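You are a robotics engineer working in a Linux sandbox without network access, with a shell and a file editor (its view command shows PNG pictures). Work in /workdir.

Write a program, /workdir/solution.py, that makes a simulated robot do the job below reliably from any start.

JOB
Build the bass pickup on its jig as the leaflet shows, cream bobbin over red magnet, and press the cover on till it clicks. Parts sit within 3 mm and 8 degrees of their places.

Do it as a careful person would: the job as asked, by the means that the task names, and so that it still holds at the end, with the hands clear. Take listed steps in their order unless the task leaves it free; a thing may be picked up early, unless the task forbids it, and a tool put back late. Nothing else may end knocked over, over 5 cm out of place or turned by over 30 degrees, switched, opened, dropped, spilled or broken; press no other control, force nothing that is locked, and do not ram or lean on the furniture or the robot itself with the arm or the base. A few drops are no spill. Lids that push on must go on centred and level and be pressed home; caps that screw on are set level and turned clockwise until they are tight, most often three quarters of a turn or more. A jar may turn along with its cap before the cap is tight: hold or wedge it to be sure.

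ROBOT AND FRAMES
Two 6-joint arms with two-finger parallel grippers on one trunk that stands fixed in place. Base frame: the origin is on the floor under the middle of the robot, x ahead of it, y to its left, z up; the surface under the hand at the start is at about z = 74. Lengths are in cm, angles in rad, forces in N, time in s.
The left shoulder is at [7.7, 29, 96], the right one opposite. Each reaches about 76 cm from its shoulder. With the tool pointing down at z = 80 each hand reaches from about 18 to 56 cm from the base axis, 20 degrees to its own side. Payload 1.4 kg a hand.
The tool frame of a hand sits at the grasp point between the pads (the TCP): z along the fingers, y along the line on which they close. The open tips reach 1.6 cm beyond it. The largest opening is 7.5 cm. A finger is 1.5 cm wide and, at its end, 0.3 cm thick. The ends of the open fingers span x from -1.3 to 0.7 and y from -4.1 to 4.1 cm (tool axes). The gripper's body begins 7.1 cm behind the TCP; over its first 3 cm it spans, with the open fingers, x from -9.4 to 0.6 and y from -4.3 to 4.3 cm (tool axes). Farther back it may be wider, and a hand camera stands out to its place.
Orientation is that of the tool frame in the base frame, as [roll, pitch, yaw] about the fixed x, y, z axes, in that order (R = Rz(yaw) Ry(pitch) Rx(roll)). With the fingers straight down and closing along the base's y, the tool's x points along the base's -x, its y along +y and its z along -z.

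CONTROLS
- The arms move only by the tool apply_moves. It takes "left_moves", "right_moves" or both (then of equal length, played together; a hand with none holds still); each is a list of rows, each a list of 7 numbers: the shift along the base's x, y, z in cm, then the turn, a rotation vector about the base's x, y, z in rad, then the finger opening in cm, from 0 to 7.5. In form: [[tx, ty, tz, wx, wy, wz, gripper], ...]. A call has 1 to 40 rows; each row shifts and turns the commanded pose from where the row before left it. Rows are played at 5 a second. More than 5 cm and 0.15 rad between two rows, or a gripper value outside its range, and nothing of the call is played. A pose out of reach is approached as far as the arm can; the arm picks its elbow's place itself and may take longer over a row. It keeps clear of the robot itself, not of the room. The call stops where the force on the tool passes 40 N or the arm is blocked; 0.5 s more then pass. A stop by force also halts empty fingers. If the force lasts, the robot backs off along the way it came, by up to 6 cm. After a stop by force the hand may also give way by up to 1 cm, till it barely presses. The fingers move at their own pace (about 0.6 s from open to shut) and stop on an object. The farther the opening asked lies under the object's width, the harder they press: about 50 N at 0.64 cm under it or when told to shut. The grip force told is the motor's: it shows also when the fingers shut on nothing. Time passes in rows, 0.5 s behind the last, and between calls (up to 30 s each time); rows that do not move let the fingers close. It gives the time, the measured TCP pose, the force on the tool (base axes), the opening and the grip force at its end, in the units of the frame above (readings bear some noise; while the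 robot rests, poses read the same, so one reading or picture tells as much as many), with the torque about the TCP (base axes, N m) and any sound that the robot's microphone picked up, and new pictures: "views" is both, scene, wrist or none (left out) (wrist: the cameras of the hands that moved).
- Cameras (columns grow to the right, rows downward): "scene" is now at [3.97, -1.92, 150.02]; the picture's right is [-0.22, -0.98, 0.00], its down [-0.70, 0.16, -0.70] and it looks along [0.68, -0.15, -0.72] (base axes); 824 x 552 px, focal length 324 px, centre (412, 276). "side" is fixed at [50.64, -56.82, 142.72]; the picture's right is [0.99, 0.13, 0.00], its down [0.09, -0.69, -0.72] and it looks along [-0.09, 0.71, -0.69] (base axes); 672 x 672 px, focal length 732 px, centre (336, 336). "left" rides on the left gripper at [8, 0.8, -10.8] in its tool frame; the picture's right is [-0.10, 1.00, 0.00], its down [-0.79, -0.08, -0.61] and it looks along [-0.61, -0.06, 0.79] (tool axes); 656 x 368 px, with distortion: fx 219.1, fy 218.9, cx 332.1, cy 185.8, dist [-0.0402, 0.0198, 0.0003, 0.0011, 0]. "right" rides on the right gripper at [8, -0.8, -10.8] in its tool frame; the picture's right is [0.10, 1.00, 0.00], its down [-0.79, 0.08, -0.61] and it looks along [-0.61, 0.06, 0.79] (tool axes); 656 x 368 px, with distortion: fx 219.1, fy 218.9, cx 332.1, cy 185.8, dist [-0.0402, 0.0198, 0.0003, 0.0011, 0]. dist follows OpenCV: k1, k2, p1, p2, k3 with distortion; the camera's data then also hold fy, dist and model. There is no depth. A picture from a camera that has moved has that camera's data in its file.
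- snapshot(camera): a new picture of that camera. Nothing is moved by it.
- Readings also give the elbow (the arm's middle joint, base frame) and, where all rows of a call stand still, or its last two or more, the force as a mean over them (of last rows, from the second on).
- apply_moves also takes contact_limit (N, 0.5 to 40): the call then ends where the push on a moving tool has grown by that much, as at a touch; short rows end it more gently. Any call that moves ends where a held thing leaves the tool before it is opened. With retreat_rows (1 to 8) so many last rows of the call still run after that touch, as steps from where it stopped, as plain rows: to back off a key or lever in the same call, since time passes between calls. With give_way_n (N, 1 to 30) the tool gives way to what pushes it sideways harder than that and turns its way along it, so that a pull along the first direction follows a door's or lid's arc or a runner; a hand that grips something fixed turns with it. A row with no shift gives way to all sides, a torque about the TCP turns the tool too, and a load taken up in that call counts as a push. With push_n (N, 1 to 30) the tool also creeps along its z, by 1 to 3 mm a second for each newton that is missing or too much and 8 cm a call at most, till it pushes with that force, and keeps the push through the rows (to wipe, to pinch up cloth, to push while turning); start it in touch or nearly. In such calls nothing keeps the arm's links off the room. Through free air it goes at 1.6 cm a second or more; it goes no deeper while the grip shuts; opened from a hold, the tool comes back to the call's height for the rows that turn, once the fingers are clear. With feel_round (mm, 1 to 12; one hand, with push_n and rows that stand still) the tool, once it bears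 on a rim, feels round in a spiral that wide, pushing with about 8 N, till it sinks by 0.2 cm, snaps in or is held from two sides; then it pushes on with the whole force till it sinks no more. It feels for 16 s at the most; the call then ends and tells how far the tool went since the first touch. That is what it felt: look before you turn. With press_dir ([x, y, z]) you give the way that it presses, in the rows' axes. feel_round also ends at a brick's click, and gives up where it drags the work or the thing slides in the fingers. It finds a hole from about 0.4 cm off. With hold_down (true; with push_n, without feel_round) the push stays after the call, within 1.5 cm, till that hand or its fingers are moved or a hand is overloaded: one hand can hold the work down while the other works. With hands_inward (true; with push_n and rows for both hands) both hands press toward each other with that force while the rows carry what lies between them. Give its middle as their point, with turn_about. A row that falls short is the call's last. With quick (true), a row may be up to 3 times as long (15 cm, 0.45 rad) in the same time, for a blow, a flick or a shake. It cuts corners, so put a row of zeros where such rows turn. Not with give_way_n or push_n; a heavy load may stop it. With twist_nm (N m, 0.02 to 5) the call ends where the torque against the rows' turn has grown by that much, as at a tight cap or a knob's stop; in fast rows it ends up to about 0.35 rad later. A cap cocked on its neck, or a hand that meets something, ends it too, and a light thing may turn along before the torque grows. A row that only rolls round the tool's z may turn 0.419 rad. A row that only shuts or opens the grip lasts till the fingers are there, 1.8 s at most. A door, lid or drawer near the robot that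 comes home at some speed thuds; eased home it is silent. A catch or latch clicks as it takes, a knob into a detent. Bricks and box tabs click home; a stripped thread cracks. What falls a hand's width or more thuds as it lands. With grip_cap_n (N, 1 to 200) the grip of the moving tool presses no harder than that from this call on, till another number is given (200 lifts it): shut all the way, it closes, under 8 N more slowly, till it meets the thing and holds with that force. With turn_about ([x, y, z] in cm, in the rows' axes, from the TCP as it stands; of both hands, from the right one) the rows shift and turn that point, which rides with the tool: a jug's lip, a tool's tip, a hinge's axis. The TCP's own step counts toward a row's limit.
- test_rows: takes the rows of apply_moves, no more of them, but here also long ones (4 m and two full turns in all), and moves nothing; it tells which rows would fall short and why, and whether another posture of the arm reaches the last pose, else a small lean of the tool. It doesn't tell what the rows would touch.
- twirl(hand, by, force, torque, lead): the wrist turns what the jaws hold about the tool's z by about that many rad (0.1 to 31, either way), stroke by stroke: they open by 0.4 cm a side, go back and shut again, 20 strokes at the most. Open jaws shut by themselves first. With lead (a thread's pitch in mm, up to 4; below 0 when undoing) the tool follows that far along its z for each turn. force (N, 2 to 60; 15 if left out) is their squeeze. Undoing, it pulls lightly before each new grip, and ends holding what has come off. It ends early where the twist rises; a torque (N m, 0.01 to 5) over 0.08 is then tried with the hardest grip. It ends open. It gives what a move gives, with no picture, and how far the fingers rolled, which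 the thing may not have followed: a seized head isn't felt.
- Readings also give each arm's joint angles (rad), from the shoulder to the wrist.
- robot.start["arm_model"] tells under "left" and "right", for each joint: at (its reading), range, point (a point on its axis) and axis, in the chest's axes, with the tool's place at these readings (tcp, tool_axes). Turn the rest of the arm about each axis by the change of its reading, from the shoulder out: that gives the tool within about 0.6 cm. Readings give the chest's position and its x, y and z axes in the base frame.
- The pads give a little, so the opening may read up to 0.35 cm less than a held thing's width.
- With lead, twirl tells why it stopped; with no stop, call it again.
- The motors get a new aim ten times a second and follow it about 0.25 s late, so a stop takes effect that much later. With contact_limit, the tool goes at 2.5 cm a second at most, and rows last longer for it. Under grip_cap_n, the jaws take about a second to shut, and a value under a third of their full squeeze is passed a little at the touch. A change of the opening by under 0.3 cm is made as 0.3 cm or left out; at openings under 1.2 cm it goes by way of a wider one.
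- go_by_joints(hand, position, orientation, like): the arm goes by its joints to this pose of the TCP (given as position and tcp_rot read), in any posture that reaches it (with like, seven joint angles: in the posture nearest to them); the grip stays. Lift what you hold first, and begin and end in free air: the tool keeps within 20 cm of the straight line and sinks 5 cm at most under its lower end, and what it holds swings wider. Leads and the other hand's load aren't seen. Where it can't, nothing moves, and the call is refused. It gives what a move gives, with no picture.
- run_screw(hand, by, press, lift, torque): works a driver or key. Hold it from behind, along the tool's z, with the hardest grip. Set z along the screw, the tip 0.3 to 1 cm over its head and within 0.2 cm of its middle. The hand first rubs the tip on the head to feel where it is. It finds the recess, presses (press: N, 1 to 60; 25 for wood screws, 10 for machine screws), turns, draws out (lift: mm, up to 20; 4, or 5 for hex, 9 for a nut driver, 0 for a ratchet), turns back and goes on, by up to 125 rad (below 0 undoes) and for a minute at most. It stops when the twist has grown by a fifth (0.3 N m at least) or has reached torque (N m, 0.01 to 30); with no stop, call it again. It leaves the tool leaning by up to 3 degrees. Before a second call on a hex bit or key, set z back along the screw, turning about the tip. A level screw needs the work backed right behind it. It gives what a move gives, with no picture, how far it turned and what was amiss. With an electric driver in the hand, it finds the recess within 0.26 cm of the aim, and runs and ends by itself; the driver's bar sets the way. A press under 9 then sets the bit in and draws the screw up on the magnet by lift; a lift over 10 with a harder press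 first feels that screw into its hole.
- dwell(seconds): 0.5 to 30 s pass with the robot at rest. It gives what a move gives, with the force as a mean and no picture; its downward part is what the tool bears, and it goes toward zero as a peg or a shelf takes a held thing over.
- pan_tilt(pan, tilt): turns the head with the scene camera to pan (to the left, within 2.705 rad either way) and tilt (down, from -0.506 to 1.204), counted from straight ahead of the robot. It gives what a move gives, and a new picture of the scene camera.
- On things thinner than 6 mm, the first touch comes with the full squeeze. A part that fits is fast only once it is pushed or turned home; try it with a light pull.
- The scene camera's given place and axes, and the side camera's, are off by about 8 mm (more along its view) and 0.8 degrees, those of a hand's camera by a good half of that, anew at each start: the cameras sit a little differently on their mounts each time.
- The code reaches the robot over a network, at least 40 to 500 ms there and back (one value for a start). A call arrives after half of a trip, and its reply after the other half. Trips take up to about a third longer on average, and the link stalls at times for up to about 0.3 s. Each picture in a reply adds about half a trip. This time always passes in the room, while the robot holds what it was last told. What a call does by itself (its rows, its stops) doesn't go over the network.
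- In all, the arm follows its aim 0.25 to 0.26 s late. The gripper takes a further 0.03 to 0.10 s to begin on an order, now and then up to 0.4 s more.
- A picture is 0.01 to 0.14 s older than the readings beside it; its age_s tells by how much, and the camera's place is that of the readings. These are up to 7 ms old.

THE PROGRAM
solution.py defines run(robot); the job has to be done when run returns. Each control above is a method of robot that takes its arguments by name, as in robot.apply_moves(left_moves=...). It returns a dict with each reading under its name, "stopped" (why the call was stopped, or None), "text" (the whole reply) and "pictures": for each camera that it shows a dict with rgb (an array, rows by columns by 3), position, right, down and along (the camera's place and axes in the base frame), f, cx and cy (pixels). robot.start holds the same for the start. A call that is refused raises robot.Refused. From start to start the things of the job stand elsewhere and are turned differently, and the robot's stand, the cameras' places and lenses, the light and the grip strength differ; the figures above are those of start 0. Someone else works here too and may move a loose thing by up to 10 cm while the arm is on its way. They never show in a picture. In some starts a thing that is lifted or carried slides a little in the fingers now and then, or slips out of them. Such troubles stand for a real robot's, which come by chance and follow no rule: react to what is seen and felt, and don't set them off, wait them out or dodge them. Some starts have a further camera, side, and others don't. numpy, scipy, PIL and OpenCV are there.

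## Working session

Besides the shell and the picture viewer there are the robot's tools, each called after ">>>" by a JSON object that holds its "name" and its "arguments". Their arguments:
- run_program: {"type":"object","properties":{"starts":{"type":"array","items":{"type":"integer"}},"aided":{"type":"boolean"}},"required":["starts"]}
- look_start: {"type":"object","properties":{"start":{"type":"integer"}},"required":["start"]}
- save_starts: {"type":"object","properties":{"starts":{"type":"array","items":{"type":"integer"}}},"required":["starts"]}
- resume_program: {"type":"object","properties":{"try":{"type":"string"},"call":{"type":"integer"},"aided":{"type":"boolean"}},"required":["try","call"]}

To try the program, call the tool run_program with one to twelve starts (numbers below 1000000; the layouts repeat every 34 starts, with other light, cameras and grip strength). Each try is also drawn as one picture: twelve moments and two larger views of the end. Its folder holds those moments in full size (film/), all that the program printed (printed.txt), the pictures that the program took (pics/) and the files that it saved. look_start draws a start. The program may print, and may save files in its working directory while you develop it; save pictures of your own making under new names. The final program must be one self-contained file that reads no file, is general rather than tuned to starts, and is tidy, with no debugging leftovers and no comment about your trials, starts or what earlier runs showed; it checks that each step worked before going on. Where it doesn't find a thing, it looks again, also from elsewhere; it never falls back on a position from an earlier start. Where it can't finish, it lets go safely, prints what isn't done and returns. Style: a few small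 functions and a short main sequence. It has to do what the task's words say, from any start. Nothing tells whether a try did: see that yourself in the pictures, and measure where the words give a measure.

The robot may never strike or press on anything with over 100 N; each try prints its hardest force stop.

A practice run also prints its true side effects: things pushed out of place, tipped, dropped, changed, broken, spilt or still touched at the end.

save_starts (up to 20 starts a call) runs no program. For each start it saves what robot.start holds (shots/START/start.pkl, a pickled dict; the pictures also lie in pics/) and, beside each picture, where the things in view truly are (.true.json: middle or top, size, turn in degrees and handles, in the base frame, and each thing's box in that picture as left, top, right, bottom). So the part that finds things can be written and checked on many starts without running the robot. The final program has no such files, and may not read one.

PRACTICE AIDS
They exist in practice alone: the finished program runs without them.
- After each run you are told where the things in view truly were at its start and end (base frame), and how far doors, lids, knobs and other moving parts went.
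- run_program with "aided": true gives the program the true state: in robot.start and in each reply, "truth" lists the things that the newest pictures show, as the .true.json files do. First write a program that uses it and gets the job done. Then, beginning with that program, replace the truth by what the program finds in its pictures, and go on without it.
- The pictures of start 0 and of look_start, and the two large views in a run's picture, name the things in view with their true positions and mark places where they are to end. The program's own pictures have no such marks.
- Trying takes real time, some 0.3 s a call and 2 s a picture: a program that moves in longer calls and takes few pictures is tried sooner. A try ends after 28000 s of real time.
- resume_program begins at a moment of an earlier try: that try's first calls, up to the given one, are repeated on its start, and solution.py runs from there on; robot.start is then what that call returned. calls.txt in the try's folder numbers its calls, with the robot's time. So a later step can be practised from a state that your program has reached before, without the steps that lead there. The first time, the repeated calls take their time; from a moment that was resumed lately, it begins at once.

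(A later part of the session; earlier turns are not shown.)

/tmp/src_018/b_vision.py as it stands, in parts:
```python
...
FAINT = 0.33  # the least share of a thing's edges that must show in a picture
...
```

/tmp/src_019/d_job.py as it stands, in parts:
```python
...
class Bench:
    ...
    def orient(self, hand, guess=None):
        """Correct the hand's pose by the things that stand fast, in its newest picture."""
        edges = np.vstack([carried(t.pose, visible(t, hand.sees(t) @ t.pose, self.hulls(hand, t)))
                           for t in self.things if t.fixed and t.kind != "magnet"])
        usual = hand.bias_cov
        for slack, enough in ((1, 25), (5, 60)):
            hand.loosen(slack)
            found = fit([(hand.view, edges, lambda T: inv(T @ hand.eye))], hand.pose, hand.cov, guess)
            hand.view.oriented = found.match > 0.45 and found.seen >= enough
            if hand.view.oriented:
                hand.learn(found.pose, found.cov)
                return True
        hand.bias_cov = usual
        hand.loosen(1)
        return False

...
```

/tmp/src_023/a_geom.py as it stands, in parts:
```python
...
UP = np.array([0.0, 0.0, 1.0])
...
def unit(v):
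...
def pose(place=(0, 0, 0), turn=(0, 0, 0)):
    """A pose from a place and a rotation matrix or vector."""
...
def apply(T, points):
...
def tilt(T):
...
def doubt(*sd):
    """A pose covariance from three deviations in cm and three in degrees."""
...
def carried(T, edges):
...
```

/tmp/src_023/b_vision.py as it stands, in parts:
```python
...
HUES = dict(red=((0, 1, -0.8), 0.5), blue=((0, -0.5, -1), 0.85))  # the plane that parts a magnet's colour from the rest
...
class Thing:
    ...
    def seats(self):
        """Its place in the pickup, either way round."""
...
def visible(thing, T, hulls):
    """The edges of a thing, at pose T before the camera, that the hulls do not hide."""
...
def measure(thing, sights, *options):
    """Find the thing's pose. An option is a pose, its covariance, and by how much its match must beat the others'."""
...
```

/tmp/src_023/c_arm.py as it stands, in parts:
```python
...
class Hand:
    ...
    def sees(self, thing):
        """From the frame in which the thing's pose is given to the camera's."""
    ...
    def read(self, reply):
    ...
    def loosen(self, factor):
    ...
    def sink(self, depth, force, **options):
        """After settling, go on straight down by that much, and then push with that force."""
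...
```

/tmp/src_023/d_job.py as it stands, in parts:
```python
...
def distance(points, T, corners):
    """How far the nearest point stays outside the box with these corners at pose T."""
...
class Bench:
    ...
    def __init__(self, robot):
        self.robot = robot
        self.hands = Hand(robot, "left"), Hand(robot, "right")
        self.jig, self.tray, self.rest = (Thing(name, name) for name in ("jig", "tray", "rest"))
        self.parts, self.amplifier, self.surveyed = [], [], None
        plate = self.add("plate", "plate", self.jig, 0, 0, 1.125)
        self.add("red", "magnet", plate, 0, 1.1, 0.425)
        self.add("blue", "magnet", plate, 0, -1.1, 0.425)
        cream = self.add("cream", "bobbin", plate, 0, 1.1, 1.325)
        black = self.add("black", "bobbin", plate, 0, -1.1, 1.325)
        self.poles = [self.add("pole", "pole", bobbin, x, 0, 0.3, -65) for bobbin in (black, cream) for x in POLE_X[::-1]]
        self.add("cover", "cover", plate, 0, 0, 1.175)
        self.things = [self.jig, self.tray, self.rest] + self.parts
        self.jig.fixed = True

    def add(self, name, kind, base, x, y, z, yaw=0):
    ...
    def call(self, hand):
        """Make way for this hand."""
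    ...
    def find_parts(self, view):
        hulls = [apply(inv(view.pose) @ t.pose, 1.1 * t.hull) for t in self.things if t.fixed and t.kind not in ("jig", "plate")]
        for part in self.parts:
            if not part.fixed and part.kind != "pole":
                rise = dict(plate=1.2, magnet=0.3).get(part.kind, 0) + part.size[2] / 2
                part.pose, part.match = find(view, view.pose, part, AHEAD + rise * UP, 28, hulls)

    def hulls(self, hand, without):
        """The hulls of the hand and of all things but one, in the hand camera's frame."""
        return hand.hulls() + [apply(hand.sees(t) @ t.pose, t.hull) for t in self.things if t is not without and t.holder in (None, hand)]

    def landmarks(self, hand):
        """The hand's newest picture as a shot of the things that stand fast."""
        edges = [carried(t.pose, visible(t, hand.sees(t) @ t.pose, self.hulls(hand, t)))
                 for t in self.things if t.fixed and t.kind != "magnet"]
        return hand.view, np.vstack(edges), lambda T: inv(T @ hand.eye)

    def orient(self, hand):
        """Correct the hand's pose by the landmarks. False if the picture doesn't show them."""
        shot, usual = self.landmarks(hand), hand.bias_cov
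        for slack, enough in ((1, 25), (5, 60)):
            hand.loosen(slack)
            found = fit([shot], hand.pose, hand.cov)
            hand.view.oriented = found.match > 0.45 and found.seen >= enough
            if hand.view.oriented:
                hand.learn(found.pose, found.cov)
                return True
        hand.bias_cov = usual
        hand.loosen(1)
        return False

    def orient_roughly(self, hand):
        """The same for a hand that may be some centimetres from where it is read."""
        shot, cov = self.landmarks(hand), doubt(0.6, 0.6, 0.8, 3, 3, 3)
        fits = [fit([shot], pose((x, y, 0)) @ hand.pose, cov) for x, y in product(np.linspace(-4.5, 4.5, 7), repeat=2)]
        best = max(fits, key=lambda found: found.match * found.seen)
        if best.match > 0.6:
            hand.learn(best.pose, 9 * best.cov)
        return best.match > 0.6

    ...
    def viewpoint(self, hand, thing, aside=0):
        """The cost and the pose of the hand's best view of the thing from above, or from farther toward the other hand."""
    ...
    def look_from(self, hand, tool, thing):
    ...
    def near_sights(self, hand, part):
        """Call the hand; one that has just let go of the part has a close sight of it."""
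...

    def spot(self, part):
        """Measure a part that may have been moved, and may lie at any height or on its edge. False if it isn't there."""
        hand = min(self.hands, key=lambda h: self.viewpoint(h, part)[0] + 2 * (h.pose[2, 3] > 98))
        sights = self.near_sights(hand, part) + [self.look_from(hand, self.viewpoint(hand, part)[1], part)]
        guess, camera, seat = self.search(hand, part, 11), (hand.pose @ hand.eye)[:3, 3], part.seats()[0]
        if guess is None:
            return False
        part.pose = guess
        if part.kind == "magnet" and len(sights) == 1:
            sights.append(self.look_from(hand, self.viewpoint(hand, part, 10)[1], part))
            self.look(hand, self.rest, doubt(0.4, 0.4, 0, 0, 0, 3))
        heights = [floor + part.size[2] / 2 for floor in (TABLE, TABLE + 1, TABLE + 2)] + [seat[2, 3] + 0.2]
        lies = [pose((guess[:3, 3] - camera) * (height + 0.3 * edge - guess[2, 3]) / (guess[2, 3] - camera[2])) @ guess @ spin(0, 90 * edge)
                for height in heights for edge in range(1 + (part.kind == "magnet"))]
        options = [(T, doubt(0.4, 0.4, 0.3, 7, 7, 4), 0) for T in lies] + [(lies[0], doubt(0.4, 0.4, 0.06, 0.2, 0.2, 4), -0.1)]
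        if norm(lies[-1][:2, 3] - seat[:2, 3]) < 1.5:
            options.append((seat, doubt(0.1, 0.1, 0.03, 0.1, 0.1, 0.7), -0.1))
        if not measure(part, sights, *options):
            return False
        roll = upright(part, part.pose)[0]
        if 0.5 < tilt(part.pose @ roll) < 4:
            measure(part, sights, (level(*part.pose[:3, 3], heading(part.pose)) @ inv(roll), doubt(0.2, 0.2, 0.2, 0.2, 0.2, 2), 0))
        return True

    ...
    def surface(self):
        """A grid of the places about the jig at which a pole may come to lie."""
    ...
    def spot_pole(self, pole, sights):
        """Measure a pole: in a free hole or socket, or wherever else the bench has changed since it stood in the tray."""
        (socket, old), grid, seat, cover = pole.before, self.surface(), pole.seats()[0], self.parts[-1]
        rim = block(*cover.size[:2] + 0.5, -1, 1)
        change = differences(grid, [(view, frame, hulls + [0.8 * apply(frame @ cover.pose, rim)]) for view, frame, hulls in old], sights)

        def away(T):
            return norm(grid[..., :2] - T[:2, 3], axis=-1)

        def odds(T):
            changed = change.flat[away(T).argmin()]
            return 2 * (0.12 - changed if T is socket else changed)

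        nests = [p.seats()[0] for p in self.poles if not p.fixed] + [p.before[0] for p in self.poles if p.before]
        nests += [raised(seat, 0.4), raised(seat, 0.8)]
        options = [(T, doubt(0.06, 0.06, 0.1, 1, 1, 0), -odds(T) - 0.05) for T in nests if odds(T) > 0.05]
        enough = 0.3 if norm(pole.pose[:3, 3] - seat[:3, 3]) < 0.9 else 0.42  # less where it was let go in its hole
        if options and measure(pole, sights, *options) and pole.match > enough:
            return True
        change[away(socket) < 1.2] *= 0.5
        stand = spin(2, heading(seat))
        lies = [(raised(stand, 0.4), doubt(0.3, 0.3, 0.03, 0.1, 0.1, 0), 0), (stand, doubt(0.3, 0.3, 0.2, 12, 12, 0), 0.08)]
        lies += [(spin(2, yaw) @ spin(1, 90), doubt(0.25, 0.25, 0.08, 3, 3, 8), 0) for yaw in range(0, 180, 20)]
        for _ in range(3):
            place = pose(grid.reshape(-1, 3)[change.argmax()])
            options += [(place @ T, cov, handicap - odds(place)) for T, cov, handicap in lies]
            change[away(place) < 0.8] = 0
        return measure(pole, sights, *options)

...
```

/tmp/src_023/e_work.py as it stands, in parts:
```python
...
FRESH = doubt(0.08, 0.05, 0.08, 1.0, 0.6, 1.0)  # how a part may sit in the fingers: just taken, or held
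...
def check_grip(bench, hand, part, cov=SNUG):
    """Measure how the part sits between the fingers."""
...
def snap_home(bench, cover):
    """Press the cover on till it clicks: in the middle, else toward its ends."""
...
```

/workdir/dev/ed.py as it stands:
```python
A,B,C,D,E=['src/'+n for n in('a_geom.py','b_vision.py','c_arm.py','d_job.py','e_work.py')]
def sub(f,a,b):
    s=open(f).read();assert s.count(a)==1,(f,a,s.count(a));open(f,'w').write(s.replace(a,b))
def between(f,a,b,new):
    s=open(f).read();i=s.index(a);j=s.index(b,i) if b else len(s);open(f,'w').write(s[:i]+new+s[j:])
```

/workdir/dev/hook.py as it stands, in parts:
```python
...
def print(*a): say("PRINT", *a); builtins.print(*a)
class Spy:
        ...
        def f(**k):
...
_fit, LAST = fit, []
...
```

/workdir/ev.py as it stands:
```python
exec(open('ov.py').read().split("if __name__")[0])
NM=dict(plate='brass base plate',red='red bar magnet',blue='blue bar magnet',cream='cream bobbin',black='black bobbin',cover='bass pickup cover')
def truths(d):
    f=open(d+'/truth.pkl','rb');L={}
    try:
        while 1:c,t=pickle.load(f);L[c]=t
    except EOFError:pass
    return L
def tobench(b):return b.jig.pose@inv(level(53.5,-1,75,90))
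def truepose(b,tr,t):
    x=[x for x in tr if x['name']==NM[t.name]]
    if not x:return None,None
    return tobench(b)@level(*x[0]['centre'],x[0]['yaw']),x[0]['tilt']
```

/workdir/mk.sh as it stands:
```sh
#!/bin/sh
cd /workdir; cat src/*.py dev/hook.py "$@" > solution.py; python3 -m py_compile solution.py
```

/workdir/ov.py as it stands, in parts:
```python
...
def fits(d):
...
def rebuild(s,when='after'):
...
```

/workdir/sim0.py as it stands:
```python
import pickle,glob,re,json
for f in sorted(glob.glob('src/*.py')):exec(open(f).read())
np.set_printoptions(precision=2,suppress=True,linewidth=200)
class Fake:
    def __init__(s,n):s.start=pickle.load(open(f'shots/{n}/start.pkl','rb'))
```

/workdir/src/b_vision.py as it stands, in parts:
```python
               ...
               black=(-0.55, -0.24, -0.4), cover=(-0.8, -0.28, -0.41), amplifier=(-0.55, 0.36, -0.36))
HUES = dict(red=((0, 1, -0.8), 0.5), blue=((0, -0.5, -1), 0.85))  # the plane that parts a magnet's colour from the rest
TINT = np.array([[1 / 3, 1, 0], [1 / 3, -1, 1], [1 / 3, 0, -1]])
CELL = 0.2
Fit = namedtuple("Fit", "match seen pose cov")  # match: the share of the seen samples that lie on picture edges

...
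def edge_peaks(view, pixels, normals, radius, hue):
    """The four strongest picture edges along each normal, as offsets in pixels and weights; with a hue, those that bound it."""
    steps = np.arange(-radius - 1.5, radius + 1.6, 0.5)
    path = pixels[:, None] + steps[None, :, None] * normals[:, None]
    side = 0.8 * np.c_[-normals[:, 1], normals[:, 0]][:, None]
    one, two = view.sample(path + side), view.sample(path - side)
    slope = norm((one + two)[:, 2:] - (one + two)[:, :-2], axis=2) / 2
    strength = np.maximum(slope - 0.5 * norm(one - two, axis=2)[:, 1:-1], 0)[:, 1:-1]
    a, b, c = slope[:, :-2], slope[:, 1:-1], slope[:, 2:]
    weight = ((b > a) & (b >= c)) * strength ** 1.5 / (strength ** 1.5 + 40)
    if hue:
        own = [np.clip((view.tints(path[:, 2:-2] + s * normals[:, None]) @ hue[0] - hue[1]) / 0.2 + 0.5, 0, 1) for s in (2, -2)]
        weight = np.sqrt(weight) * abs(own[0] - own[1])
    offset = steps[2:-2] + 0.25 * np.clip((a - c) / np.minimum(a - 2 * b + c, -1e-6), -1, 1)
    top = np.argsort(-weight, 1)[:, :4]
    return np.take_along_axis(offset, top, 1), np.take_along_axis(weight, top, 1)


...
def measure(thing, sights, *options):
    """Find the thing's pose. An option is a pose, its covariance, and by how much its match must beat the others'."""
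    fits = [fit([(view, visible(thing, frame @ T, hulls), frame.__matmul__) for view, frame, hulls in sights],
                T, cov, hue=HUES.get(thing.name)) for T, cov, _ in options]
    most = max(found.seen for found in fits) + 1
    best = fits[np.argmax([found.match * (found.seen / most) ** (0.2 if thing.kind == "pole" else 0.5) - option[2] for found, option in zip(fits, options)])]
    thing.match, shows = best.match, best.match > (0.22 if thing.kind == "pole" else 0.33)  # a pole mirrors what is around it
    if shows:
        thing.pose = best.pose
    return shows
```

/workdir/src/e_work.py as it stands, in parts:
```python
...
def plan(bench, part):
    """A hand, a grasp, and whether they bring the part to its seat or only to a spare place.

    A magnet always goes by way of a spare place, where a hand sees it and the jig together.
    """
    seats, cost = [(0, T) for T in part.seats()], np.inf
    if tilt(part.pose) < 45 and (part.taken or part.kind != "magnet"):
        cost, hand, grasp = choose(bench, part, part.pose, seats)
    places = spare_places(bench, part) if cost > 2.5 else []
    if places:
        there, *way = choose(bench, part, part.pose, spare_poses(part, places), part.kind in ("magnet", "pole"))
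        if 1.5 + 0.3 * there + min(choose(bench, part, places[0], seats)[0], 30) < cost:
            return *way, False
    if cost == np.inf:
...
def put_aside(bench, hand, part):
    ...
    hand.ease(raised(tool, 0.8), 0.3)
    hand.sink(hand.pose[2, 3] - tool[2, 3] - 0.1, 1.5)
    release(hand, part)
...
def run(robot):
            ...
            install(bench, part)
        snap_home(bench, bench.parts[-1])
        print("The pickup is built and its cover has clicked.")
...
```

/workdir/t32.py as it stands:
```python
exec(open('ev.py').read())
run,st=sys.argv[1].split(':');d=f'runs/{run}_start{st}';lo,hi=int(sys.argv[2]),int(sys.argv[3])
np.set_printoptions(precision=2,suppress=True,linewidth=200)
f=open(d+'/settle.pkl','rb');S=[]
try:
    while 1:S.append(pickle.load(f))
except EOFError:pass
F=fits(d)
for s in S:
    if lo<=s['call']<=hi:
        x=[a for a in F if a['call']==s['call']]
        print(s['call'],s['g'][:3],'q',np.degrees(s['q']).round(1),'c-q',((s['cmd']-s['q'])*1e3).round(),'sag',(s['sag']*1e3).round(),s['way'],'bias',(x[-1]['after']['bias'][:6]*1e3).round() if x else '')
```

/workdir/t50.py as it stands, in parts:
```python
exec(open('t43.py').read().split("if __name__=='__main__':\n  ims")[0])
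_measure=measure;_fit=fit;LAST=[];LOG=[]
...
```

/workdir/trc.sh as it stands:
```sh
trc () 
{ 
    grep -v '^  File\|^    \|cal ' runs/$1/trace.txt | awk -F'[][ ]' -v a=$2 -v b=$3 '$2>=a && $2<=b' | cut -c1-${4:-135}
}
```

View /workdir/m0.png

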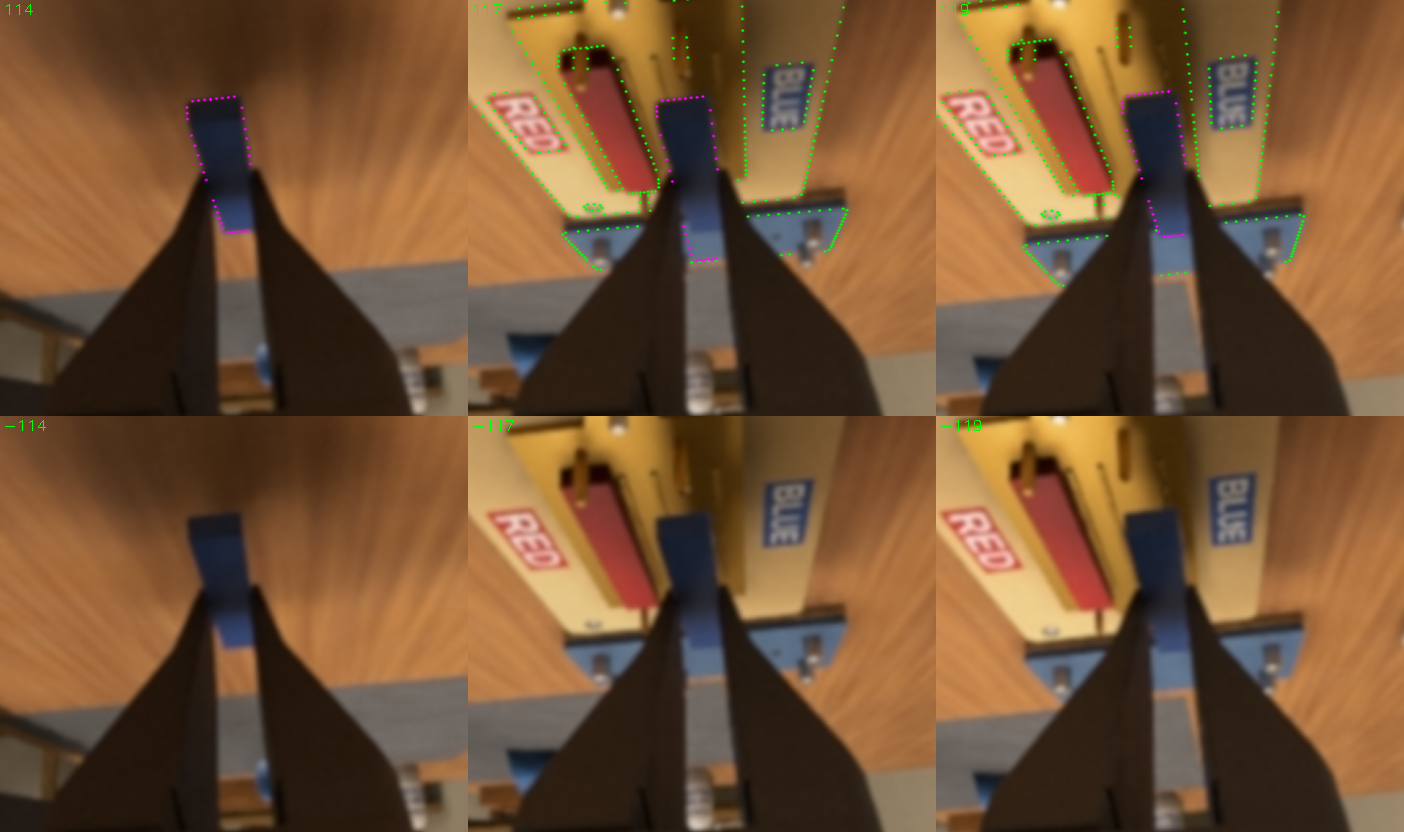

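```bash
cd /workdir; python3 - <<'E'
exec(open('dev/ed.py').read())
sub(D,'''        return hand.hulls() + [apply(hand.sees(t) @ t.pose, t.hull) for t in self.things if t is not without and t.holder in (None, hand)]
''','''        hulls = [apply(hand.sees(t) @ t.pose, t.hull) for t in self.things if t is not without and t.holder in (None, hand)]
        if without.name == "blue" and without.holder:  # it can't be told from the blue tray behind it
            hulls.append(0.1 * apply(hand.sees(self.tray) @ self.tray.pose, self.tray.hull * (1.1, 1.2, 1.5)))
        return hand.hulls() + hulls
''')
sub(B,"@ hue[0] - hue[1]) / 0.2 + 0.5, 0, 1)","@ hue[0] - hue[1]) / hue[2] + 0.5, 0, 1)")
sub(B,"HUES = dict(red=((0, 1, -0.8), 0.5), blue=((0, -0.5, -1), 0.85))","HUES = dict(red=((0, 1, -0.8), 0.5, 0.2), blue=((0, -0.5, -1), 0.85, 0.2))")
E
./mk.sh; cat > t51.py <<'E'
# blue magnet fits for alternative hue ramps
exec(open('ev.py').read())
import glob
NAME=sys.argv[1];V=HUES[NAME][0]
M=dict(blue=[(0.85,.2),(0.75,.3),(0.65,.4),(0.55,.5)],red=[(0.5,.2),(0.4,.3),(0.3,.4)])[NAME]
R={k:[] for k in M};N=[]
for d in sorted(sum((glob.glob(f'runs/{r}_start*') for r in sys.argv[2:]),[])):
    TR=truths(d);cnt={};seen=set()
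    for x in fits(d):
        if not x['thing'] or x['call'] not in TR or x['call'] in seen:continue
        th=x['after']['things'][x['thing']]
        if th[0]!=NAME:continue
        seen.add(x['call']);key=(th[3],x['side']);cnt[key]=cnt.get(key,0)+1
        if cnt[key]>5:continue
        b,H,t=rebuild(x);TT,tl=truepose(b,TR[x['call']],t)
        if TT is None or tl>2 or 'n' not in x:continue
        N.append((bool(t.holder),x['side']))
        for k in M:
            HUES[NAME]=(V,*k);t.pose=inv(H.pose)@TT if t.holder else TT.copy()
            if t.holder:
                t.match=0;check_grip(b,H,t,FRESH) if not setattr(H.view,'oriented',True) else 0
            else:measure(t,[(H.view,H.sees(t),b.hulls(H,t))],(t.pose,doubt(0.2, 0.2, 0.08, 0.4, 0.4, 1.5),0))
            T=H.pose@t.pose if t.holder else t.pose
            er=T[:3,3]-TT[:3,3];u=unit((H.pose@H.eye)[:3,2]*(1,1,0))
            R[k].append((er@u,er@np.cross(UP,u),er[2],t.match,tilt(T)))
for g in sorted(set(N)):
  for k in M:
    r=np.array(R[k])[[n==g for n in N]]
    print(g,k,len(r),'mean',r.mean(0).round(2),'sd',r.std(0).round(2),'min match',np.sort(r[:,3])[:3].round(2),'max tilt',np.sort(r[:,4])[-3:].round(1))
E
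(python3 t51.py blue 019 022 023 > /tmp/o0 2>&1 &  python3 t51.py red 019 022 023 > /tmp/o1 2>&1; wait); cat /tmp/o0 /tmp/o1 | cut -c1-190
```

```text
(False, 'left') (0.85, 0.2) 68 mean [ 0.05  0.01 -0.02  0.73  0.14] sd [0.09 0.04 0.05 0.09 0.12] min match [0.54 0.56 0.57] max tilt [0.4 0.5 0.6]
(False, 'left') (0.75, 0.3) 68 mean [ 0.04  0.01 -0.02  0.76  0.14] sd [0.08 0.04 0.05 0.08 0.13] min match [0.59 0.59 0.61] max tilt [0.4 0.5 0.6]
(False, 'left') (0.65, 0.4) 68 mean [ 0.04  0.01 -0.02  0.77  0.15] sd [0.08 0.04 0.05 0.07 0.13] min match [0.63 0.64 0.65] max tilt [0.4 0.5 0.6]
(False, 'left') (0.55, 0.5) 68 mean [ 0.03  0.01 -0.01  0.77  0.15] sd [0.07 0.04 0.05 0.07 0.14] min match [0.62 0.66 0.66] max tilt [0.4 0.5 0.7]
(False, 'right') (0.85, 0.2) 59 mean [ 0.05 -0.03  0.01  0.8   0.14] sd [0.09 0.07 0.04 0.05 0.12] min match [0.66 0.67 0.69] max tilt [0.3 0.4 0.6]
(False, 'right') (0.75, 0.3) 59 mean [ 0.05 -0.03  0.01  0.8   0.14] sd [0.09 0.07 0.04 0.05 0.11] min match [0.67 0.67 0.69] max tilt [0.3 0.3 0.6]
(False, 'right') (0.65, 0.4) 59 mean [ 0.05 -0.03  0.01  0.8   0.14] sd [0.09 0.06 0.04 0.05 0.11] min match [0.66 0.68 0.7 ] max tilt [0.3 0.3 0.6]
(False, 'right') (0.55, 0.5) 59 mean [ 0.05 -0.03  0.01  0.8   0.14] sd [0.09 0.06 0.03 0.05 0.11] min match [0.66 0.66 0.69] max tilt [0.3 0.3 0.6]
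(True, 'left') (0.85, 0.2) 26 mean [0.02 0.01 0.04 0.54 0.26] sd [0.04 0.03 0.04 0.14 0.15] min match [0.33 0.36 0.37] max tilt [0.5 0.5 0.6]
(True, 'left') (0.75, 0.3) 26 mean [0.02 0.01 0.04 0.7  0.3 ] sd [0.04 0.03 0.05 0.08 0.17] min match [0.54 0.55 0.55] max tilt [0.5 0.6 0.8]
(True, 'left') (0.65, 0.4) 26 mean [0.02 0.01 0.04 0.75 0.31] sd [0.04 0.03 0.05 0.09 0.19] min match [0.47 0.64 0.64] max tilt [0.5 0.7 0.8]
(True, 'left') (0.55, 0.5) 26 mean [0.02 0.01 0.04 0.76 0.31] sd [0.04 0.03 0.05 0.11 0.19] min match [0.35 0.64 0.64] max tilt [0.5 0.8 0.8]
(True, 'right') (0.85, 0.2) 56 mean [ 0.01 -0.02  0.04  0.73  0.32] sd [0.03 0.05 0.04 0.06 0.17] min match [0.57 0.59 0.6 ] max tilt [0.7 0.7 0.7]
(True, 'right') (0.75, 0.3) 56 mean [ 0.01 -0.02  0.04  0.75  0.31] sd [0.03 0.05 0.04 0.05 0.16] min match [0.59 0.63 0.66] max tilt [0.6 0.7 0.7]
(True, 'right') (0.65, 0.4) 56 mean [ 0.01 -0.01  0.04  0.75  0.31] sd [0.03 0.05 0.04 0.05 0.16] min match [0.59 0.64 0.66] max tilt [0.6 0.7 0.7]
(True, 'right') (0.55, 0.5) 56 mean [ 0.01 -0.01  0.04  0.74  0.32] sd [0.03 0.05 0.04 0.05 0.16] min match [0.59 0.63 0.64] max tilt [0.6 0.6 0.6]
(False, 'left') (0.5, 0.2) 65 mean [ 0.05  0.02 -0.03  0.7   0.13] sd [0.11 0.05 0.05 0.06 0.09] min match [0.55 0.56 0.56] max tilt [0.3 0.3 0.4]
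(False, 'left') (0.4, 0.3) 65 mean [ 0.05  0.02 -0.03  0.71  0.13] sd [0.11 0.05 0.05 0.06 0.09] min match [0.56 0.56 0.57] max tilt [0.3 0.3 0.4]
(False, 'left') (0.3, 0.4) 65 mean [ 0.04  0.02 -0.03  0.68  0.12] sd [0.11 0.04 0.04 0.07 0.09] min match [0.53 0.53 0.53] max tilt [0.3 0.3 0.4]
(False, 'right') (0.5, 0.2) 57 mean [ 0.07  0.02 -0.01  0.7   0.17] sd [0.08 0.06 0.05 0.07 0.12] min match [0.44 0.55 0.56] max tilt [0.4 0.5 0.5]
(False, 'right') (0.4, 0.3) 57 mean [ 0.06  0.02 -0.01  0.71  0.16] sd [0.08 0.06 0.05 0.07 0.12] min match [0.51 0.55 0.57] max tilt [0.4 0.5 0.5]
(False, 'right') (0.3, 0.4) 57 mean [ 0.05  0.02 -0.    0.69  0.14] sd [0.07 0.06 0.05 0.07 0.11] min match [0.53 0.55 0.55] max tilt [0.4 0.4 0.5]
(True, 'left') (0.5, 0.2) 19 mean [0.03 0.03 0.04 0.71 0.38] sd [0.04 0.04 0.06 0.07 0.23] min match [0.59 0.6  0.61] max tilt [0.6 0.8 1. ]
(True, 'left') (0.4, 0.3) 19 mean [0.03 0.03 0.04 0.72 0.37] sd [0.04 0.04 0.06 0.07 0.23] min match [0.59 0.6  0.62] max tilt [0.6 0.8 1.1]
(True, 'left') (0.3, 0.4) 19 mean [0.03 0.03 0.04 0.7  0.38] sd [0.04 0.04 0.06 0.07 0.23] min match [0.57 0.58 0.61] max tilt [0.6 0.8 1.1]
(True, 'right') (0.5, 0.2) 54 mean [0.01 0.01 0.03 0.64 0.36] sd [0.03 0.03 0.04 0.09 0.2 ] min match [0.41 0.44 0.48] max tilt [0.8 0.8 1. ]
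(True, 'right') (0.4, 0.3) 54 mean [0.01 0.01 0.03 0.65 0.35] sd [0.03 0.03 0.03 0.08 0.19] min match [0.44 0.49 0.5 ] max tilt [0.7 0.8 1. ]
(True, 'right') (0.3, 0.4) 54 mean [0.01 0.01 0.03 0.64 0.34] sd [0.03 0.03 0.03 0.08 0.19] min match [0.43 0.49 0.49] max tilt [0.7 0.8 1. ]
```

```bash
cd /workdir; python3 - <<'E'
exec(open('dev/ed.py').read())
sub(B,"@ hue[0] - hue[1]) / hue[2] + 0.5, 0, 1)","@ hue[0] - hue[1]) * 3 + 0.5, 0, 1)")
sub(B,"HUES = dict(red=((0, 1, -0.8), 0.5, 0.2), blue=((0, -0.5, -1), 0.85, 0.2))","HUES = dict(red=((0, 1, -0.8), 0.4), blue=((0, -0.5, -1), 0.7))")
E
. ./trc.sh; trc 023_start47 300 315 150 | tail -8; python3 t32.py 023:47 305 314 | cut -c1-150| tail -4; echo; trc 023_start47 620 655 170; echo; trc 023_start44 405 470 150 | grep -v "pole\|release"
```

```text
[301 923s]   l blue* 0.27#0 [0.64/310 dh 0.03] d 0.00/0.0 
[301 923s]   l blue* 0.27#0  d 0.00/0.0 
[302 927s]   l blue* 0.28#0 [0.66/310 dh 0.03] d 0.00/0.0 
[303 930s]   l blue* 0.40#1(0.24) [0.63/306 dh 0.04] d 0.47/8.5 
[304 934s]   l blue* 0.38#0 [0.62/297 dh 0.23] d 0.00/0.3 
[314 962s]   ! apply_moves stopped in row 1 (left hand): the force on the tool passed its limit at 40 N (the readings are from after the stop); the co
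[314 962s] put_aside MISHAP stopped in row 1 (left hand): the force on the tool passed its limit at 40 N (the readings are from after the stop); the c
[314 962s] PRINT blue: stopped in row 1 (left hand): the force on the tool passed its limit at 40 N (the readings are from after the stop); the comman
308 [-0.15 -0.34  0.45] q [ 52.1  36.3 105.1  15.7  77.  -31.9] c-q [-20.  15.  22. -21. -18. -24.] sag [-8. -4.  4. -2. -9. -8.] [ 1 -1 -1  1  1  1] 
309 [-0.13 -0.37  0.4 ] q [ 51.9  36.2 105.5  15.1  76.5 -31.9] c-q [-17.  22.  24. -21. -11. -23.] sag [-8.  2.  7. -4. -4. -8.] [ 1 -1 -1  1  1  1] 
310 [-0.1  -0.24  0.4 ] q [ 52.   36.2 105.5  15.4  76.9 -31.9] c-q [-18.  28.  29. -29. -13. -22.] sag [ -8.   9.  11. -11.  -5.  -8.] [ 1 -1 -1  1  
311 [-0.34 -0.08  0.35] q [ 52.   36.2 105.5  16.   76.6 -31.8] c-q [-18.  34.  33. -47.  -9. -24.] sag [ -8.  14.  16. -27.  -2.  -8.] [ 1 -1 -1  1  

[620 1816s]   release [ 0.09 -0.03 -0.1 ] [ 0.11  0.2  -0.01] [0.25 0.13 2.75] sag [  1.   3. -22.  14.   3.  -1.]
[622 1821s]   l cover 0.57#3(0.70) [0.65/272 dh 0.16] d 0.69/1.4 OFF[ 0.1  -0.11  0.01 -0.16  1.05 -0.92]
[622 1821s]   l cover 0.44#0  d 0.05/1.0 OFF[ 0.06 -0.08  0.01 -0.04  0.06 -1.1 ]
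[622 1821s] install cover True
[635 1844s]   ! apply_moves stopped in row 2 (left hand): the arm was blocked (hand on something outside); the commanded pose is now the measured one stopped in row 2 (le
[635 1844s] press MISHAP stopped in row 2 (left hand): the arm was blocked (hand on something outside); the commanded pose is now the measured one
[635 1844s] PRINT cover: stopped in row 2 (left hand): the arm was blocked (hand on something outside); the commanded pose is now the measured one; trying again
[651 1877s]   ! apply_moves None heard: snap
[653 1881s] press cover (True, [-0.7, -0.6, -2.5])
[653 1881s] PRINT The pickup is built and its cover has clicked.
[655 1887s] END cpu 79 pics {'left': 200, 'right': 147, 'scene': 1}

[406 1113s]   LAND [0.64/261 dh 0.06] 0.08/-0.10 from [-0.06  0.14  2.43] to [-0.    0.11  1.   -0.01  0.67 -0.32] F1.5
[411 1122s]   l cover 0.71#4(0.73) [0.67/283 dh 0.05] d 4.25/0.3 at[56.03 -2.94 75.05] 90 0
[411 1122s] plan cover right False tilt 28 yaw -20 at [0.   0.   0.65] q [ 31.  65.  52.  43. 108.  51.]
[414 1134s]   r cover 0.81#0 [0.43/621 0.43/621 dh 0.00] d 0.86/1.0 at[56.81 -2.59 75.11] 91 0
[421 1154s]   r cover 0.82#0 [0.43/577 0.44/578 dh 0.00] d 0.67/2.9 at[57.2  -3.13 75.22] 90 3
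[428 1174s] pick MISHAP it is not in the hand
[428 1174s] PRINT cover: it is not in the hand; trying again
[431 1182s]   r cover 0.17#3(0.18) [0.47/598 dh 0.14] d 0.00/0.0 at[56.85 -1.99 75.05] 6 0
[436 1195s]   l cover 0.12#4(0.13) [0.44/622 0.45/621 dh 0.44] d 0.00/0.0 at[50.6  32.4  75.05] 3 0
[440 1206s]   ! apply_moves stopped in row 13 (left hand): the force on the tool passed its limit at 40 N (the readings are from after the stop); the 
[440 1206s] PRINT cover: stopped in row 13 (left hand): the force on the tool passed its limit at 40 N (the readings are from after the stop); the com
[442 1210s]   l cover 0.11#4(0.10) [0.43/629 0.43/629 dh 0.00] d 0.00/0.0 at[50.   32.4  75.05] 6 0
[447 1222s]   l cover 0.12#4(0.14) [0.44/634 0.44/634 dh 0.00] d 0.00/0.0 at[52.6  32.6  75.05] 6 0
[452 1235s]   l cover 0.13#4(0.14) [0.43/628 0.43/628 dh 0.00] d 0.00/0.0 at[52.2  32.8  75.05] 6 0
[457 1247s]   l cover 0.10#4(0.14) [0.45/639 0.45/639 dh 0.00] d 0.00/0.0 at[53.4  32.8  75.05] 6 0
[459 1255s]   l cover 0.58#2(0.69) [0.66/462 dh 0.50] d 0.76/4.3 OFF[ 0.21 -0.13 -0.1  -1.62  2.18 -0.63]
[459 1255s]   l cover 0.49#0  d 0.36/3.4 OFF[-0.06 -0.01  0.11  0.01  0.01  1.43]
[459 1255s] install cover True
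```

```bash
cd /workdir; ./mk.sh; python3 ov.py 1.3 100,0,556,330 3 023:44 411 414 421; python3 t19.py 023:44 406 460 | cut -c1-110
```

```text
411 cover true [53.4, -1.0, 77.4] t 0 [76.4, 78.4] err [ 2.13 -1.74 -2.35] est tilt 0.0 yaw err -1
414 cover true [53.4, -1.0, 77.4] t 0 [76.4, 78.4] err [ 2.91 -1.39 -2.29] est tilt 0.1 yaw err 0
421 cover true [53.6, -1.0, 77.6] t 4 [76.2, 78.9] err [ 3.1  -1.93 -2.38] est tilt 2.7 yaw err 1
431 cover true [53.5, -1.0, 77.4] t 0 [76.4, 78.4] err [ 2.85 -0.79 -2.35] est tilt 0.0 yaw err -85
436 cover true [53.5, -1.0, 77.4] t 0 [76.4, 78.4] err [-3.4  33.6  -2.35] est tilt 0.0 yaw err -88
442 cover true [53.5, -1.0, 77.4] t 0 [76.4, 78.4] err [-4.   33.6  -2.35] est tilt 0.0 yaw err -85
447 cover true [53.5, -1.0, 77.4] t 0 [76.4, 78.4] err [-1.4  33.8  -2.35] est tilt 0.0 yaw err -85
452 cover true [53.5, -1.0, 77.4] t 0 [76.4, 78.4] err [-1.8  34.   -2.35] est tilt 0.0 yaw err -85
457 cover true [53.5, -1.0, 77.4] t 0 [76.4, 78.4] err [-0.6  34.   -2.35] est tilt 0.0 yaw err -85
459 cover true [53.5, -1.0, 77.4] t 0 [76.4, 78.4] err [-0.05 -0.01  0.01] est tilt 0.0 yaw err 1
```

View /workdir/m0.png

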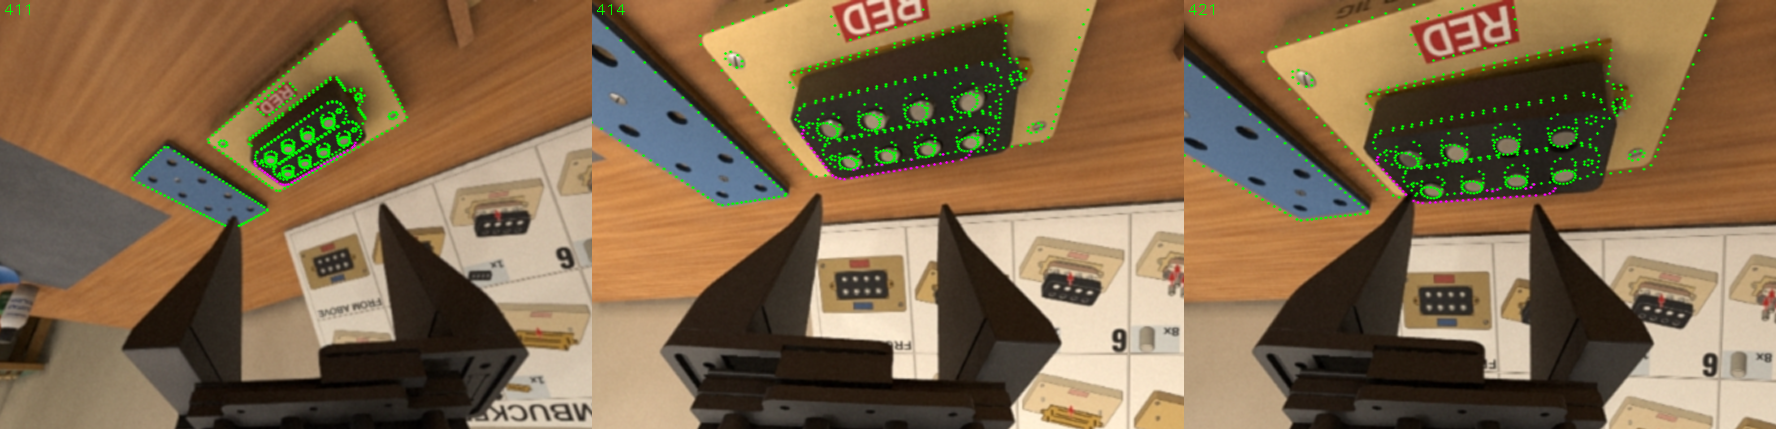

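```bash
cd /workdir; cat > t52.py <<'E'
# replay spot() for logged first measurements: t52.py run:start call...
exec(open('ev.py').read())
_measure=measure;_fit=fit;LAST=[];VERB=True
def fit(*a,**k):r=_fit(*a,**k);LAST.append(r);return r
def measure(th,sights,*o):
    LAST.clear();r=_measure(th,sights,*o)
    if VERB and th.kind!='rest':print('   ',' '.join(f"{'*' if f.match==th.match else ''}{f.match:.2f}/{f.seen}/{norm(f.pose[:3,3]-TT[:3,3]):.1f}" for f in LAST))
    return r
def replay(d,call,F,TR):
    global TT
    X=[x for x in F if x['call']==call and x['thing']>2];x=X[0];b,H,t=rebuild(x,'before');H.view.oriented=True
    TT,tl=truepose(b,TR[call],t)
    if t.kind=='plate':TT=TT@pose((0,0,-0.675))
    O=[y for y in F if y['call']<=call and y['thing']==0][-x['n']:]
    S=[]
    for y in O:
        b1,H1,_=rebuild(y);t1=b1.things[x['thing']];S.append((H1.view,H1.sees(t1),b1.hulls(H1,t1)))
    b.viewpoint=lambda h,p,a=0:(0 if h is H else 9,None);b.near_sights=lambda *a:S[:-1];b.look_from=lambda *a:S[-1];b.look=lambda *a:0
    r=b.spot(t)
    return t,r,t.pose[:3,3]-TT[:3,3],tl
if __name__=='__main__':
  for a in sys.argv[1:]:
    if not a.isdigit():d='runs/'+a.replace(':','_start');F=fits(d);TR=truths(d);continue
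    t,r,e,tl=replay(d,int(a),F,TR);print(d,a,t.name,r,e,'tilt',round(tilt(t.pose)),'true',tl)
E
python3 t52.py 023:44 411 459 023:47 622 023:46 186 023:50 210 232 2>&1 | cut -c1-200; grep -h "cover 0" runs/02[23]_start*/trace.txt | grep OFF | cut -c1-110
```

```text
    0.86/41/3.5 0.81/46/2.0 0.57/118/0.2 0.49/174/0.5 *0.85/41/3.6 0.39/142/0.1
runs/023_start44 411 cover True [ 2.12 -1.76 -2.34] tilt 0 true 0
    0.69/53/3.6 0.74/55/2.2 0.58/123/0.3 *0.53/152/0.2 0.68/53/3.7 0.38/142/0.1
    *0.48/119/0.1
runs/023_start44 459 cover True [-0.07 -0.02  0.01] tilt 0 true 0
    0.70/50/3.5 0.74/59/2.0 0.60/122/0.3 *0.57/150/0.2 0.67/50/3.6 0.42/140/0.1
    *0.44/127/0.2
runs/023_start47 622 cover True [ 0.1  -0.   -0.11] tilt 0 true 0
    0.40/38/19.3 0.22/135/19.3 0.22/133/19.8 0.26/135/20.3 *0.39/38/19.3
runs/023_start46 186 black True [ 3.51 18.84 -2.5 ] tilt 0 true 90
    0.74/19/3.9 0.37/130/2.2 0.55/137/0.8 *0.55/137/0.1 0.72/19/3.5
runs/023_start50 210 black True [-0.09 -0.08  0.09] tilt 27 true 26
    0.80/16/3.8 0.38/136/2.2 *0.38/136/1.0 0.36/136/0.5 0.80/16/3.4
runs/023_start50 232 black True [ 0.41 -0.02 -0.92] tilt 7 true 26
[481 1239s]   l cover 0.53#3(0.73) [0.71/278 dh 0.09] d 0.91/1.1 OFF[ 0.02  0.    0.06 -0.54  0.69 -1.02]
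[481 1239s]   l cover 0.47#0  d 0.03/0.8 OFF[ 0.02  0.03  0.05 -0.09  0.06 -0.77]
[453 1234s]   l cover 0.53#5(0.69) [0.74/274 dh 0.16] d 0.87/0.3 OFF[ 0.03 -0.08  0.04 -0.02 -0.    0.2 ]
[425 1046s]   l cover 0.57#3(0.74) [0.70/280 dh 0.03] d 1.00/1.4 OFF[ 0.07 -0.08  0.06 -0.07  1.41 -0.29]
[425 1046s]   l cover 0.49#0  d 0.02/1.4 OFF[ 0.05 -0.08  0.06  0.03  0.07 -0.09]
[609 1639s]   l cover 0.60#3(0.70) [0.71/282 dh 0.10] d 0.98/0.4 OFF[ 0.04 -0.08  0.02 -0.04  0.35  0.01]
[459 1255s]   l cover 0.58#2(0.69) [0.66/462 dh 0.50] d 0.76/4.3 OFF[ 0.21 -0.13 -0.1  -1.62  2.18 -0.63]
[459 1255s]   l cover 0.49#0  d 0.36/3.4 OFF[-0.06 -0.01  0.11  0.01  0.01  1.43]
[622 1821s]   l cover 0.57#3(0.70) [0.65/272 dh 0.16] d 0.69/1.4 OFF[ 0.1  -0.11  0.01 -0.16  1.05 -0.92]
[622 1821s]   l cover 0.44#0  d 0.05/1.0 OFF[ 0.06 -0.08  0.01 -0.04  0.06 -1.1 ]
[395 1071s]   l cover 0.60#3(0.70) [0.71/283 dh 0.08] d 1.08/0.7 OFF[ 0.08 -0.06  0.02 -0.43  0.53 -0.52]
[395 1071s]   l cover 0.51#0  d 0.03/0.6 OFF[ 0.07 -0.05  0.04 -0.01  0.08 -0.32]
[396 1112s]   l cover 0.66#3(0.85) [0.34/680 0.34/680 dh 0.00] d 3.71/11.6 OFF[ -0.2    0.46   0.77 -11.31   0
[399 1124s]   r cover 0.66#0 [0.60/208 dh 0.27] d 0.29/0.8 OFF[ -0.02   0.56   0.96 -10.93  -0.05  -0.36]
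[401 1128s]   r cover 0.72#0 [0.67/256 dh 0.25] d 0.02/0.4 OFF[ -0.03   0.56   0.98 -10.88  -0.24  -0.67]
[431 1217s]   r cover 0.54#3(0.73) [0.71/240 dh 0.08] d 0.54/2.4 OFF[ 0.15  0.16 -0.01  0.49  2.18  0.8 ]
[431 1217s]   r cover 0.45#0  d 0.24/2.2 OFF[-0.05  0.07  0.09 -0.05  0.04  0.84]
```

```bash
cd /workdir; python3 - <<'E'
exec(open('dev/ed.py').read())
sub(D,'''        hulls = [apply(hand.sees(t) @ t.pose, t.hull) for t in self.things if t is not without and t.holder in (None, hand)]
''','''        others = [self.jig, self.tray] if without.kind == "cover" else [t for t in self.things if t is not without]
        hulls = [apply(hand.sees(t) @ t.pose, t.hull) for t in others if t.holder in (None, hand)]
''')
sub(D,'''        if norm(lies[-1][:2, 3] - seat[:2, 3]) < 1.5:
''','''        options = [option for option in options if distance(option[0][None, :3, 3], self.jig.pose, self.jig.hull) > 0]
        if norm(lies[-1][:2, 3] - seat[:2, 3]) < 1.5:
''')
E
./mk.sh; python3 t52.py 023:44 411 459 023:47 622 022:40 481 022:41 453 022:42 425 023:48 395 023:49 396 431 023:50 210 232 2>&1 | cut -c1-200
```

```text
    0.53/150/1.4 0.47/182/0.4 0.47/182/0.6 *0.42/182/0.1
runs/023_start44 411 cover True [ 0.09 -0.02 -0.09] tilt 0 true 0
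    0.42/150/1.4 0.44/183/0.3 0.45/183/0.4 *0.40/182/0.1
runs/023_start44 459 cover True [ 0.01 -0.07 -0.06] tilt 0 true 0
    0.40/150/1.6 0.49/182/0.1 0.49/182/0.1 *0.48/182/0.2
runs/023_start47 622 cover True [ 0.13 -0.02 -0.09] tilt 0 true 0
    0.52/150/1.0 0.52/182/0.1 0.52/182/0.0 *0.50/182/0.1
runs/022_start40 481 cover True [ 0.04 -0.05 -0.07] tilt 0 true 0
    0.57/150/0.4 0.59/182/0.0 0.59/182/0.0 *0.58/182/0.1
runs/022_start41 453 cover True [ 0.05  0.   -0.06] tilt 0 true 0
    0.56/150/0.6 0.55/182/0.1 0.55/182/0.1 *0.54/182/0.1
runs/022_start42 425 cover True [ 0.07 -0.09 -0.08] tilt 0 true 0
    0.59/150/0.6 0.57/182/0.1 0.57/182/0.1 *0.56/182/0.1
runs/023_start48 395 cover True [ 0.04 -0.07 -0.08] tilt 0 true 0
    0.29/150/2.7 0.66/174/0.3 *0.66/174/0.3 0.16/182/1.1
runs/023_start49 396 cover True [-0.08 -0.06 -0.25] tilt 11 true 11
    0.45/150/1.4 0.46/182/0.8 0.46/182/0.9 *0.42/182/0.1
runs/023_start49 431 cover True [ 0.08  0.03 -0.07] tilt 0 true 0
    0.54/137/0.8 *0.55/137/0.1
runs/023_start50 210 black True [-0.08 -0.07  0.08] tilt 27 true 26
    *0.39/136/1.0 0.36/136/0.4
runs/023_start50 232 black True [ 0.41 -0.03 -0.91] tilt 7 true 26
```

```bash
cd /workdir; python3 - <<'E'
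exec(open('dev/ed.py').read())
sub(D,'''        options = [option for option in options if distance(option[0][None, :3, 3], self.jig.pose, self.jig.hull) > 0]
''','''        options = [option for option in options if self.is_free(part, option[0])]
''')
sub(D,'''    def spot(self, part):''','''    def is_free(self, part, T):
        """Whether the part could be at this pose, without sticking in the jig or the cover."""
        foot = T[None, :3, 3] - (part.size[2] / 2 - 0.3) * UP
        return all(distance(foot, solid.pose, solid.hull) > 0 for solid in (self.jig, self.cover) if solid is not part)

    def spot(self, part):''')
sub(D,'''        self.add("cover", "cover", plate, 0, 0, 1.175)
''','''        self.cover = self.add("cover", "cover", plate, 0, 0, 1.175)
''')
sub(D,"(socket, old), grid, seat, cover = pole.before, self.surface(), pole.seats()[0], self.parts[-1]","(socket, old), grid, seat, cover = pole.before, self.surface(), pole.seats()[0], self.cover")
sub(E,"snap_home(bench, bench.parts[-1])","snap_home(bench, bench.cover)")
sub(D,'''        if not measure(part, sights, *options):
            return False
''','''        if not options or not measure(part, sights, *options):
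            return False
''')
sub(D,'''        sights = self.near_sights(hand, part) + [self.look_from(hand, self.viewpoint(hand, part)[1], part)]
''','''        cost, above = self.viewpoint(hand, part)
        if cost == np.inf:
            return False
        sights = self.near_sights(hand, part) + [self.look_from(hand, above, part)]
''')
sub(D,'''        if part.kind == "magnet" and len(sights) == 1:
            sights.append(self.look_from(hand, self.viewpoint(hand, part, 10)[1], part))
''','''        cost, beside = self.viewpoint(hand, part, 10)
        if part.kind == "magnet" and len(sights) == 1 and cost < np.inf:
            sights.append(self.look_from(hand, beside, part))
''')
sub(D,'''        hulls = [apply(inv(view.pose) @ t.pose, 1.1 * t.hull) for t in self.things if t.fixed and t.kind not in ("jig", "plate")]
''','''        boxes = [(t.pose, 1.1 * t.hull) for t in self.things if t.fixed and t.kind not in ("jig", "plate")]
        hulls = [apply(inv(view.pose) @ T, box) for T, box in boxes + self.amplifier]
''')
sub(D,'''    def landmarks(self, hand):
        """The hand's newest picture as a shot of the things that stand fast."""
        edges = [carried(t.pose, visible(t, hand.sees(t) @ t.pose, self.hulls(hand, t)))
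                 for t in self.things if t.fixed and t.kind != "magnet"]
''','''    def landmarks(self, hand, things):
        """The hand's newest picture as a shot of those of the things that stand fast."""
        edges = [carried(t.pose, visible(t, hand.sees(t) @ t.pose, self.hulls(hand, t)))
                 for t in things if t.fixed and t.kind != "magnet"]
''')
sub(D,'''        shot, usual = self.landmarks(hand), hand.bias_cov
        for slack, enough in ((1, 25), (5, 60)):
            hand.loosen(slack)
            found = fit([shot], hand.pose, hand.cov)
''','''        usual = hand.bias_cov
        for things, slack, enough in ((self.things, 1, 25), ((self.jig, self.tray), 5, 60)):
            hand.loosen(slack)
            found = fit([self.landmarks(hand, things)], hand.pose, hand.cov)
''')
sub(D,"shot, cov = self.landmarks(hand), doubt(0.6","shot, cov = self.landmarks(hand, self.things), doubt(0.6")
sub(B,'''    thing.match, shows = best.match, best.match > (0.22 if thing.kind == "pole" else 0.33)  # a pole mirrors what is around it
''','''    thing.match, shows = best.match, best.match > FAINT.get(thing.kind, 0.33)
''')
sub(B,"CELL = 0.2\n","FAINT = dict(pole=0.22, cover=0.27)  # the least match of things whose edges show poorly\nCELL = 0.2\n")
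sub(E,'''part.kind in ("magnet", "pole"))
''','''part.kind in ("magnet", "pole") or tilt(part.pose) > 8)
''')
sub(E,"hand.sink(hand.pose[2, 3] - tool[2, 3] - 0.1, 1.5)","hand.sink(min(hand.pose[2, 3] - tool[2, 3] - 0.1, 0.8), 1.5)")
E
./mk.sh; sed -i 's/b.viewpoint=lambda h,p,a=0:(0 if h is H else 9,None)/b.viewpoint=lambda h,p,a=0:(np.inf if a else 0 if h is H else 9,None)/' t52.py; python3 t52.py 023:44 411 023:49 396 431 023:46 186 023:50 210 232 2>&1 | cut -c1-200; ls t*.py | tr '\n' ' '; grep -l find_parts t*.py
```

```text
    0.46/182/0.3 0.47/182/0.6 *0.42/182/0.1
runs/023_start44 411 cover True [ 0.09 -0.02 -0.09] tilt 0 true 0
    0.66/174/0.3 *0.66/174/0.3 0.16/182/1.1
runs/023_start49 396 cover True [-0.08 -0.06 -0.25] tilt 11 true 11
    0.46/182/0.8 0.47/182/0.9 *0.42/182/0.1
runs/023_start49 431 cover True [ 0.08  0.02 -0.07] tilt 0 true 0
    0.22/133/19.8 *0.26/135/20.3
runs/023_start46 186 black False [ 3.39 19.04 -2.5 ] tilt 0 true 90
    *0.55/137/0.8 0.35/136/0.5
runs/023_start50 210 black True [ 0.52  0.28 -0.59] tilt 26 true 26
    *0.38/136/1.1 0.36/136/0.4
runs/023_start50 232 black True [ 0.48  0.15 -0.99] tilt 8 true 26
t1.py t10.py t11.py t12.py t13.py t14.py t15.py t16.py t17.py t18.py t19.py t2.py t20.py t21.py t22.py t23.py t24.py t25.py t26.py t27.py t28.py t29.py t3.py t30.py t31.py t32.py t33.py t34.py t35.py t36.py t37.py t38.py t39.py t4.py t40.py t41.py t42.py t43.py t44.py t45.py t46.py t47.py t48.py t49.py t5.py t50.py t51.py t52.py t6.py t7.py t8.py t9.py tl.py t13.py
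```

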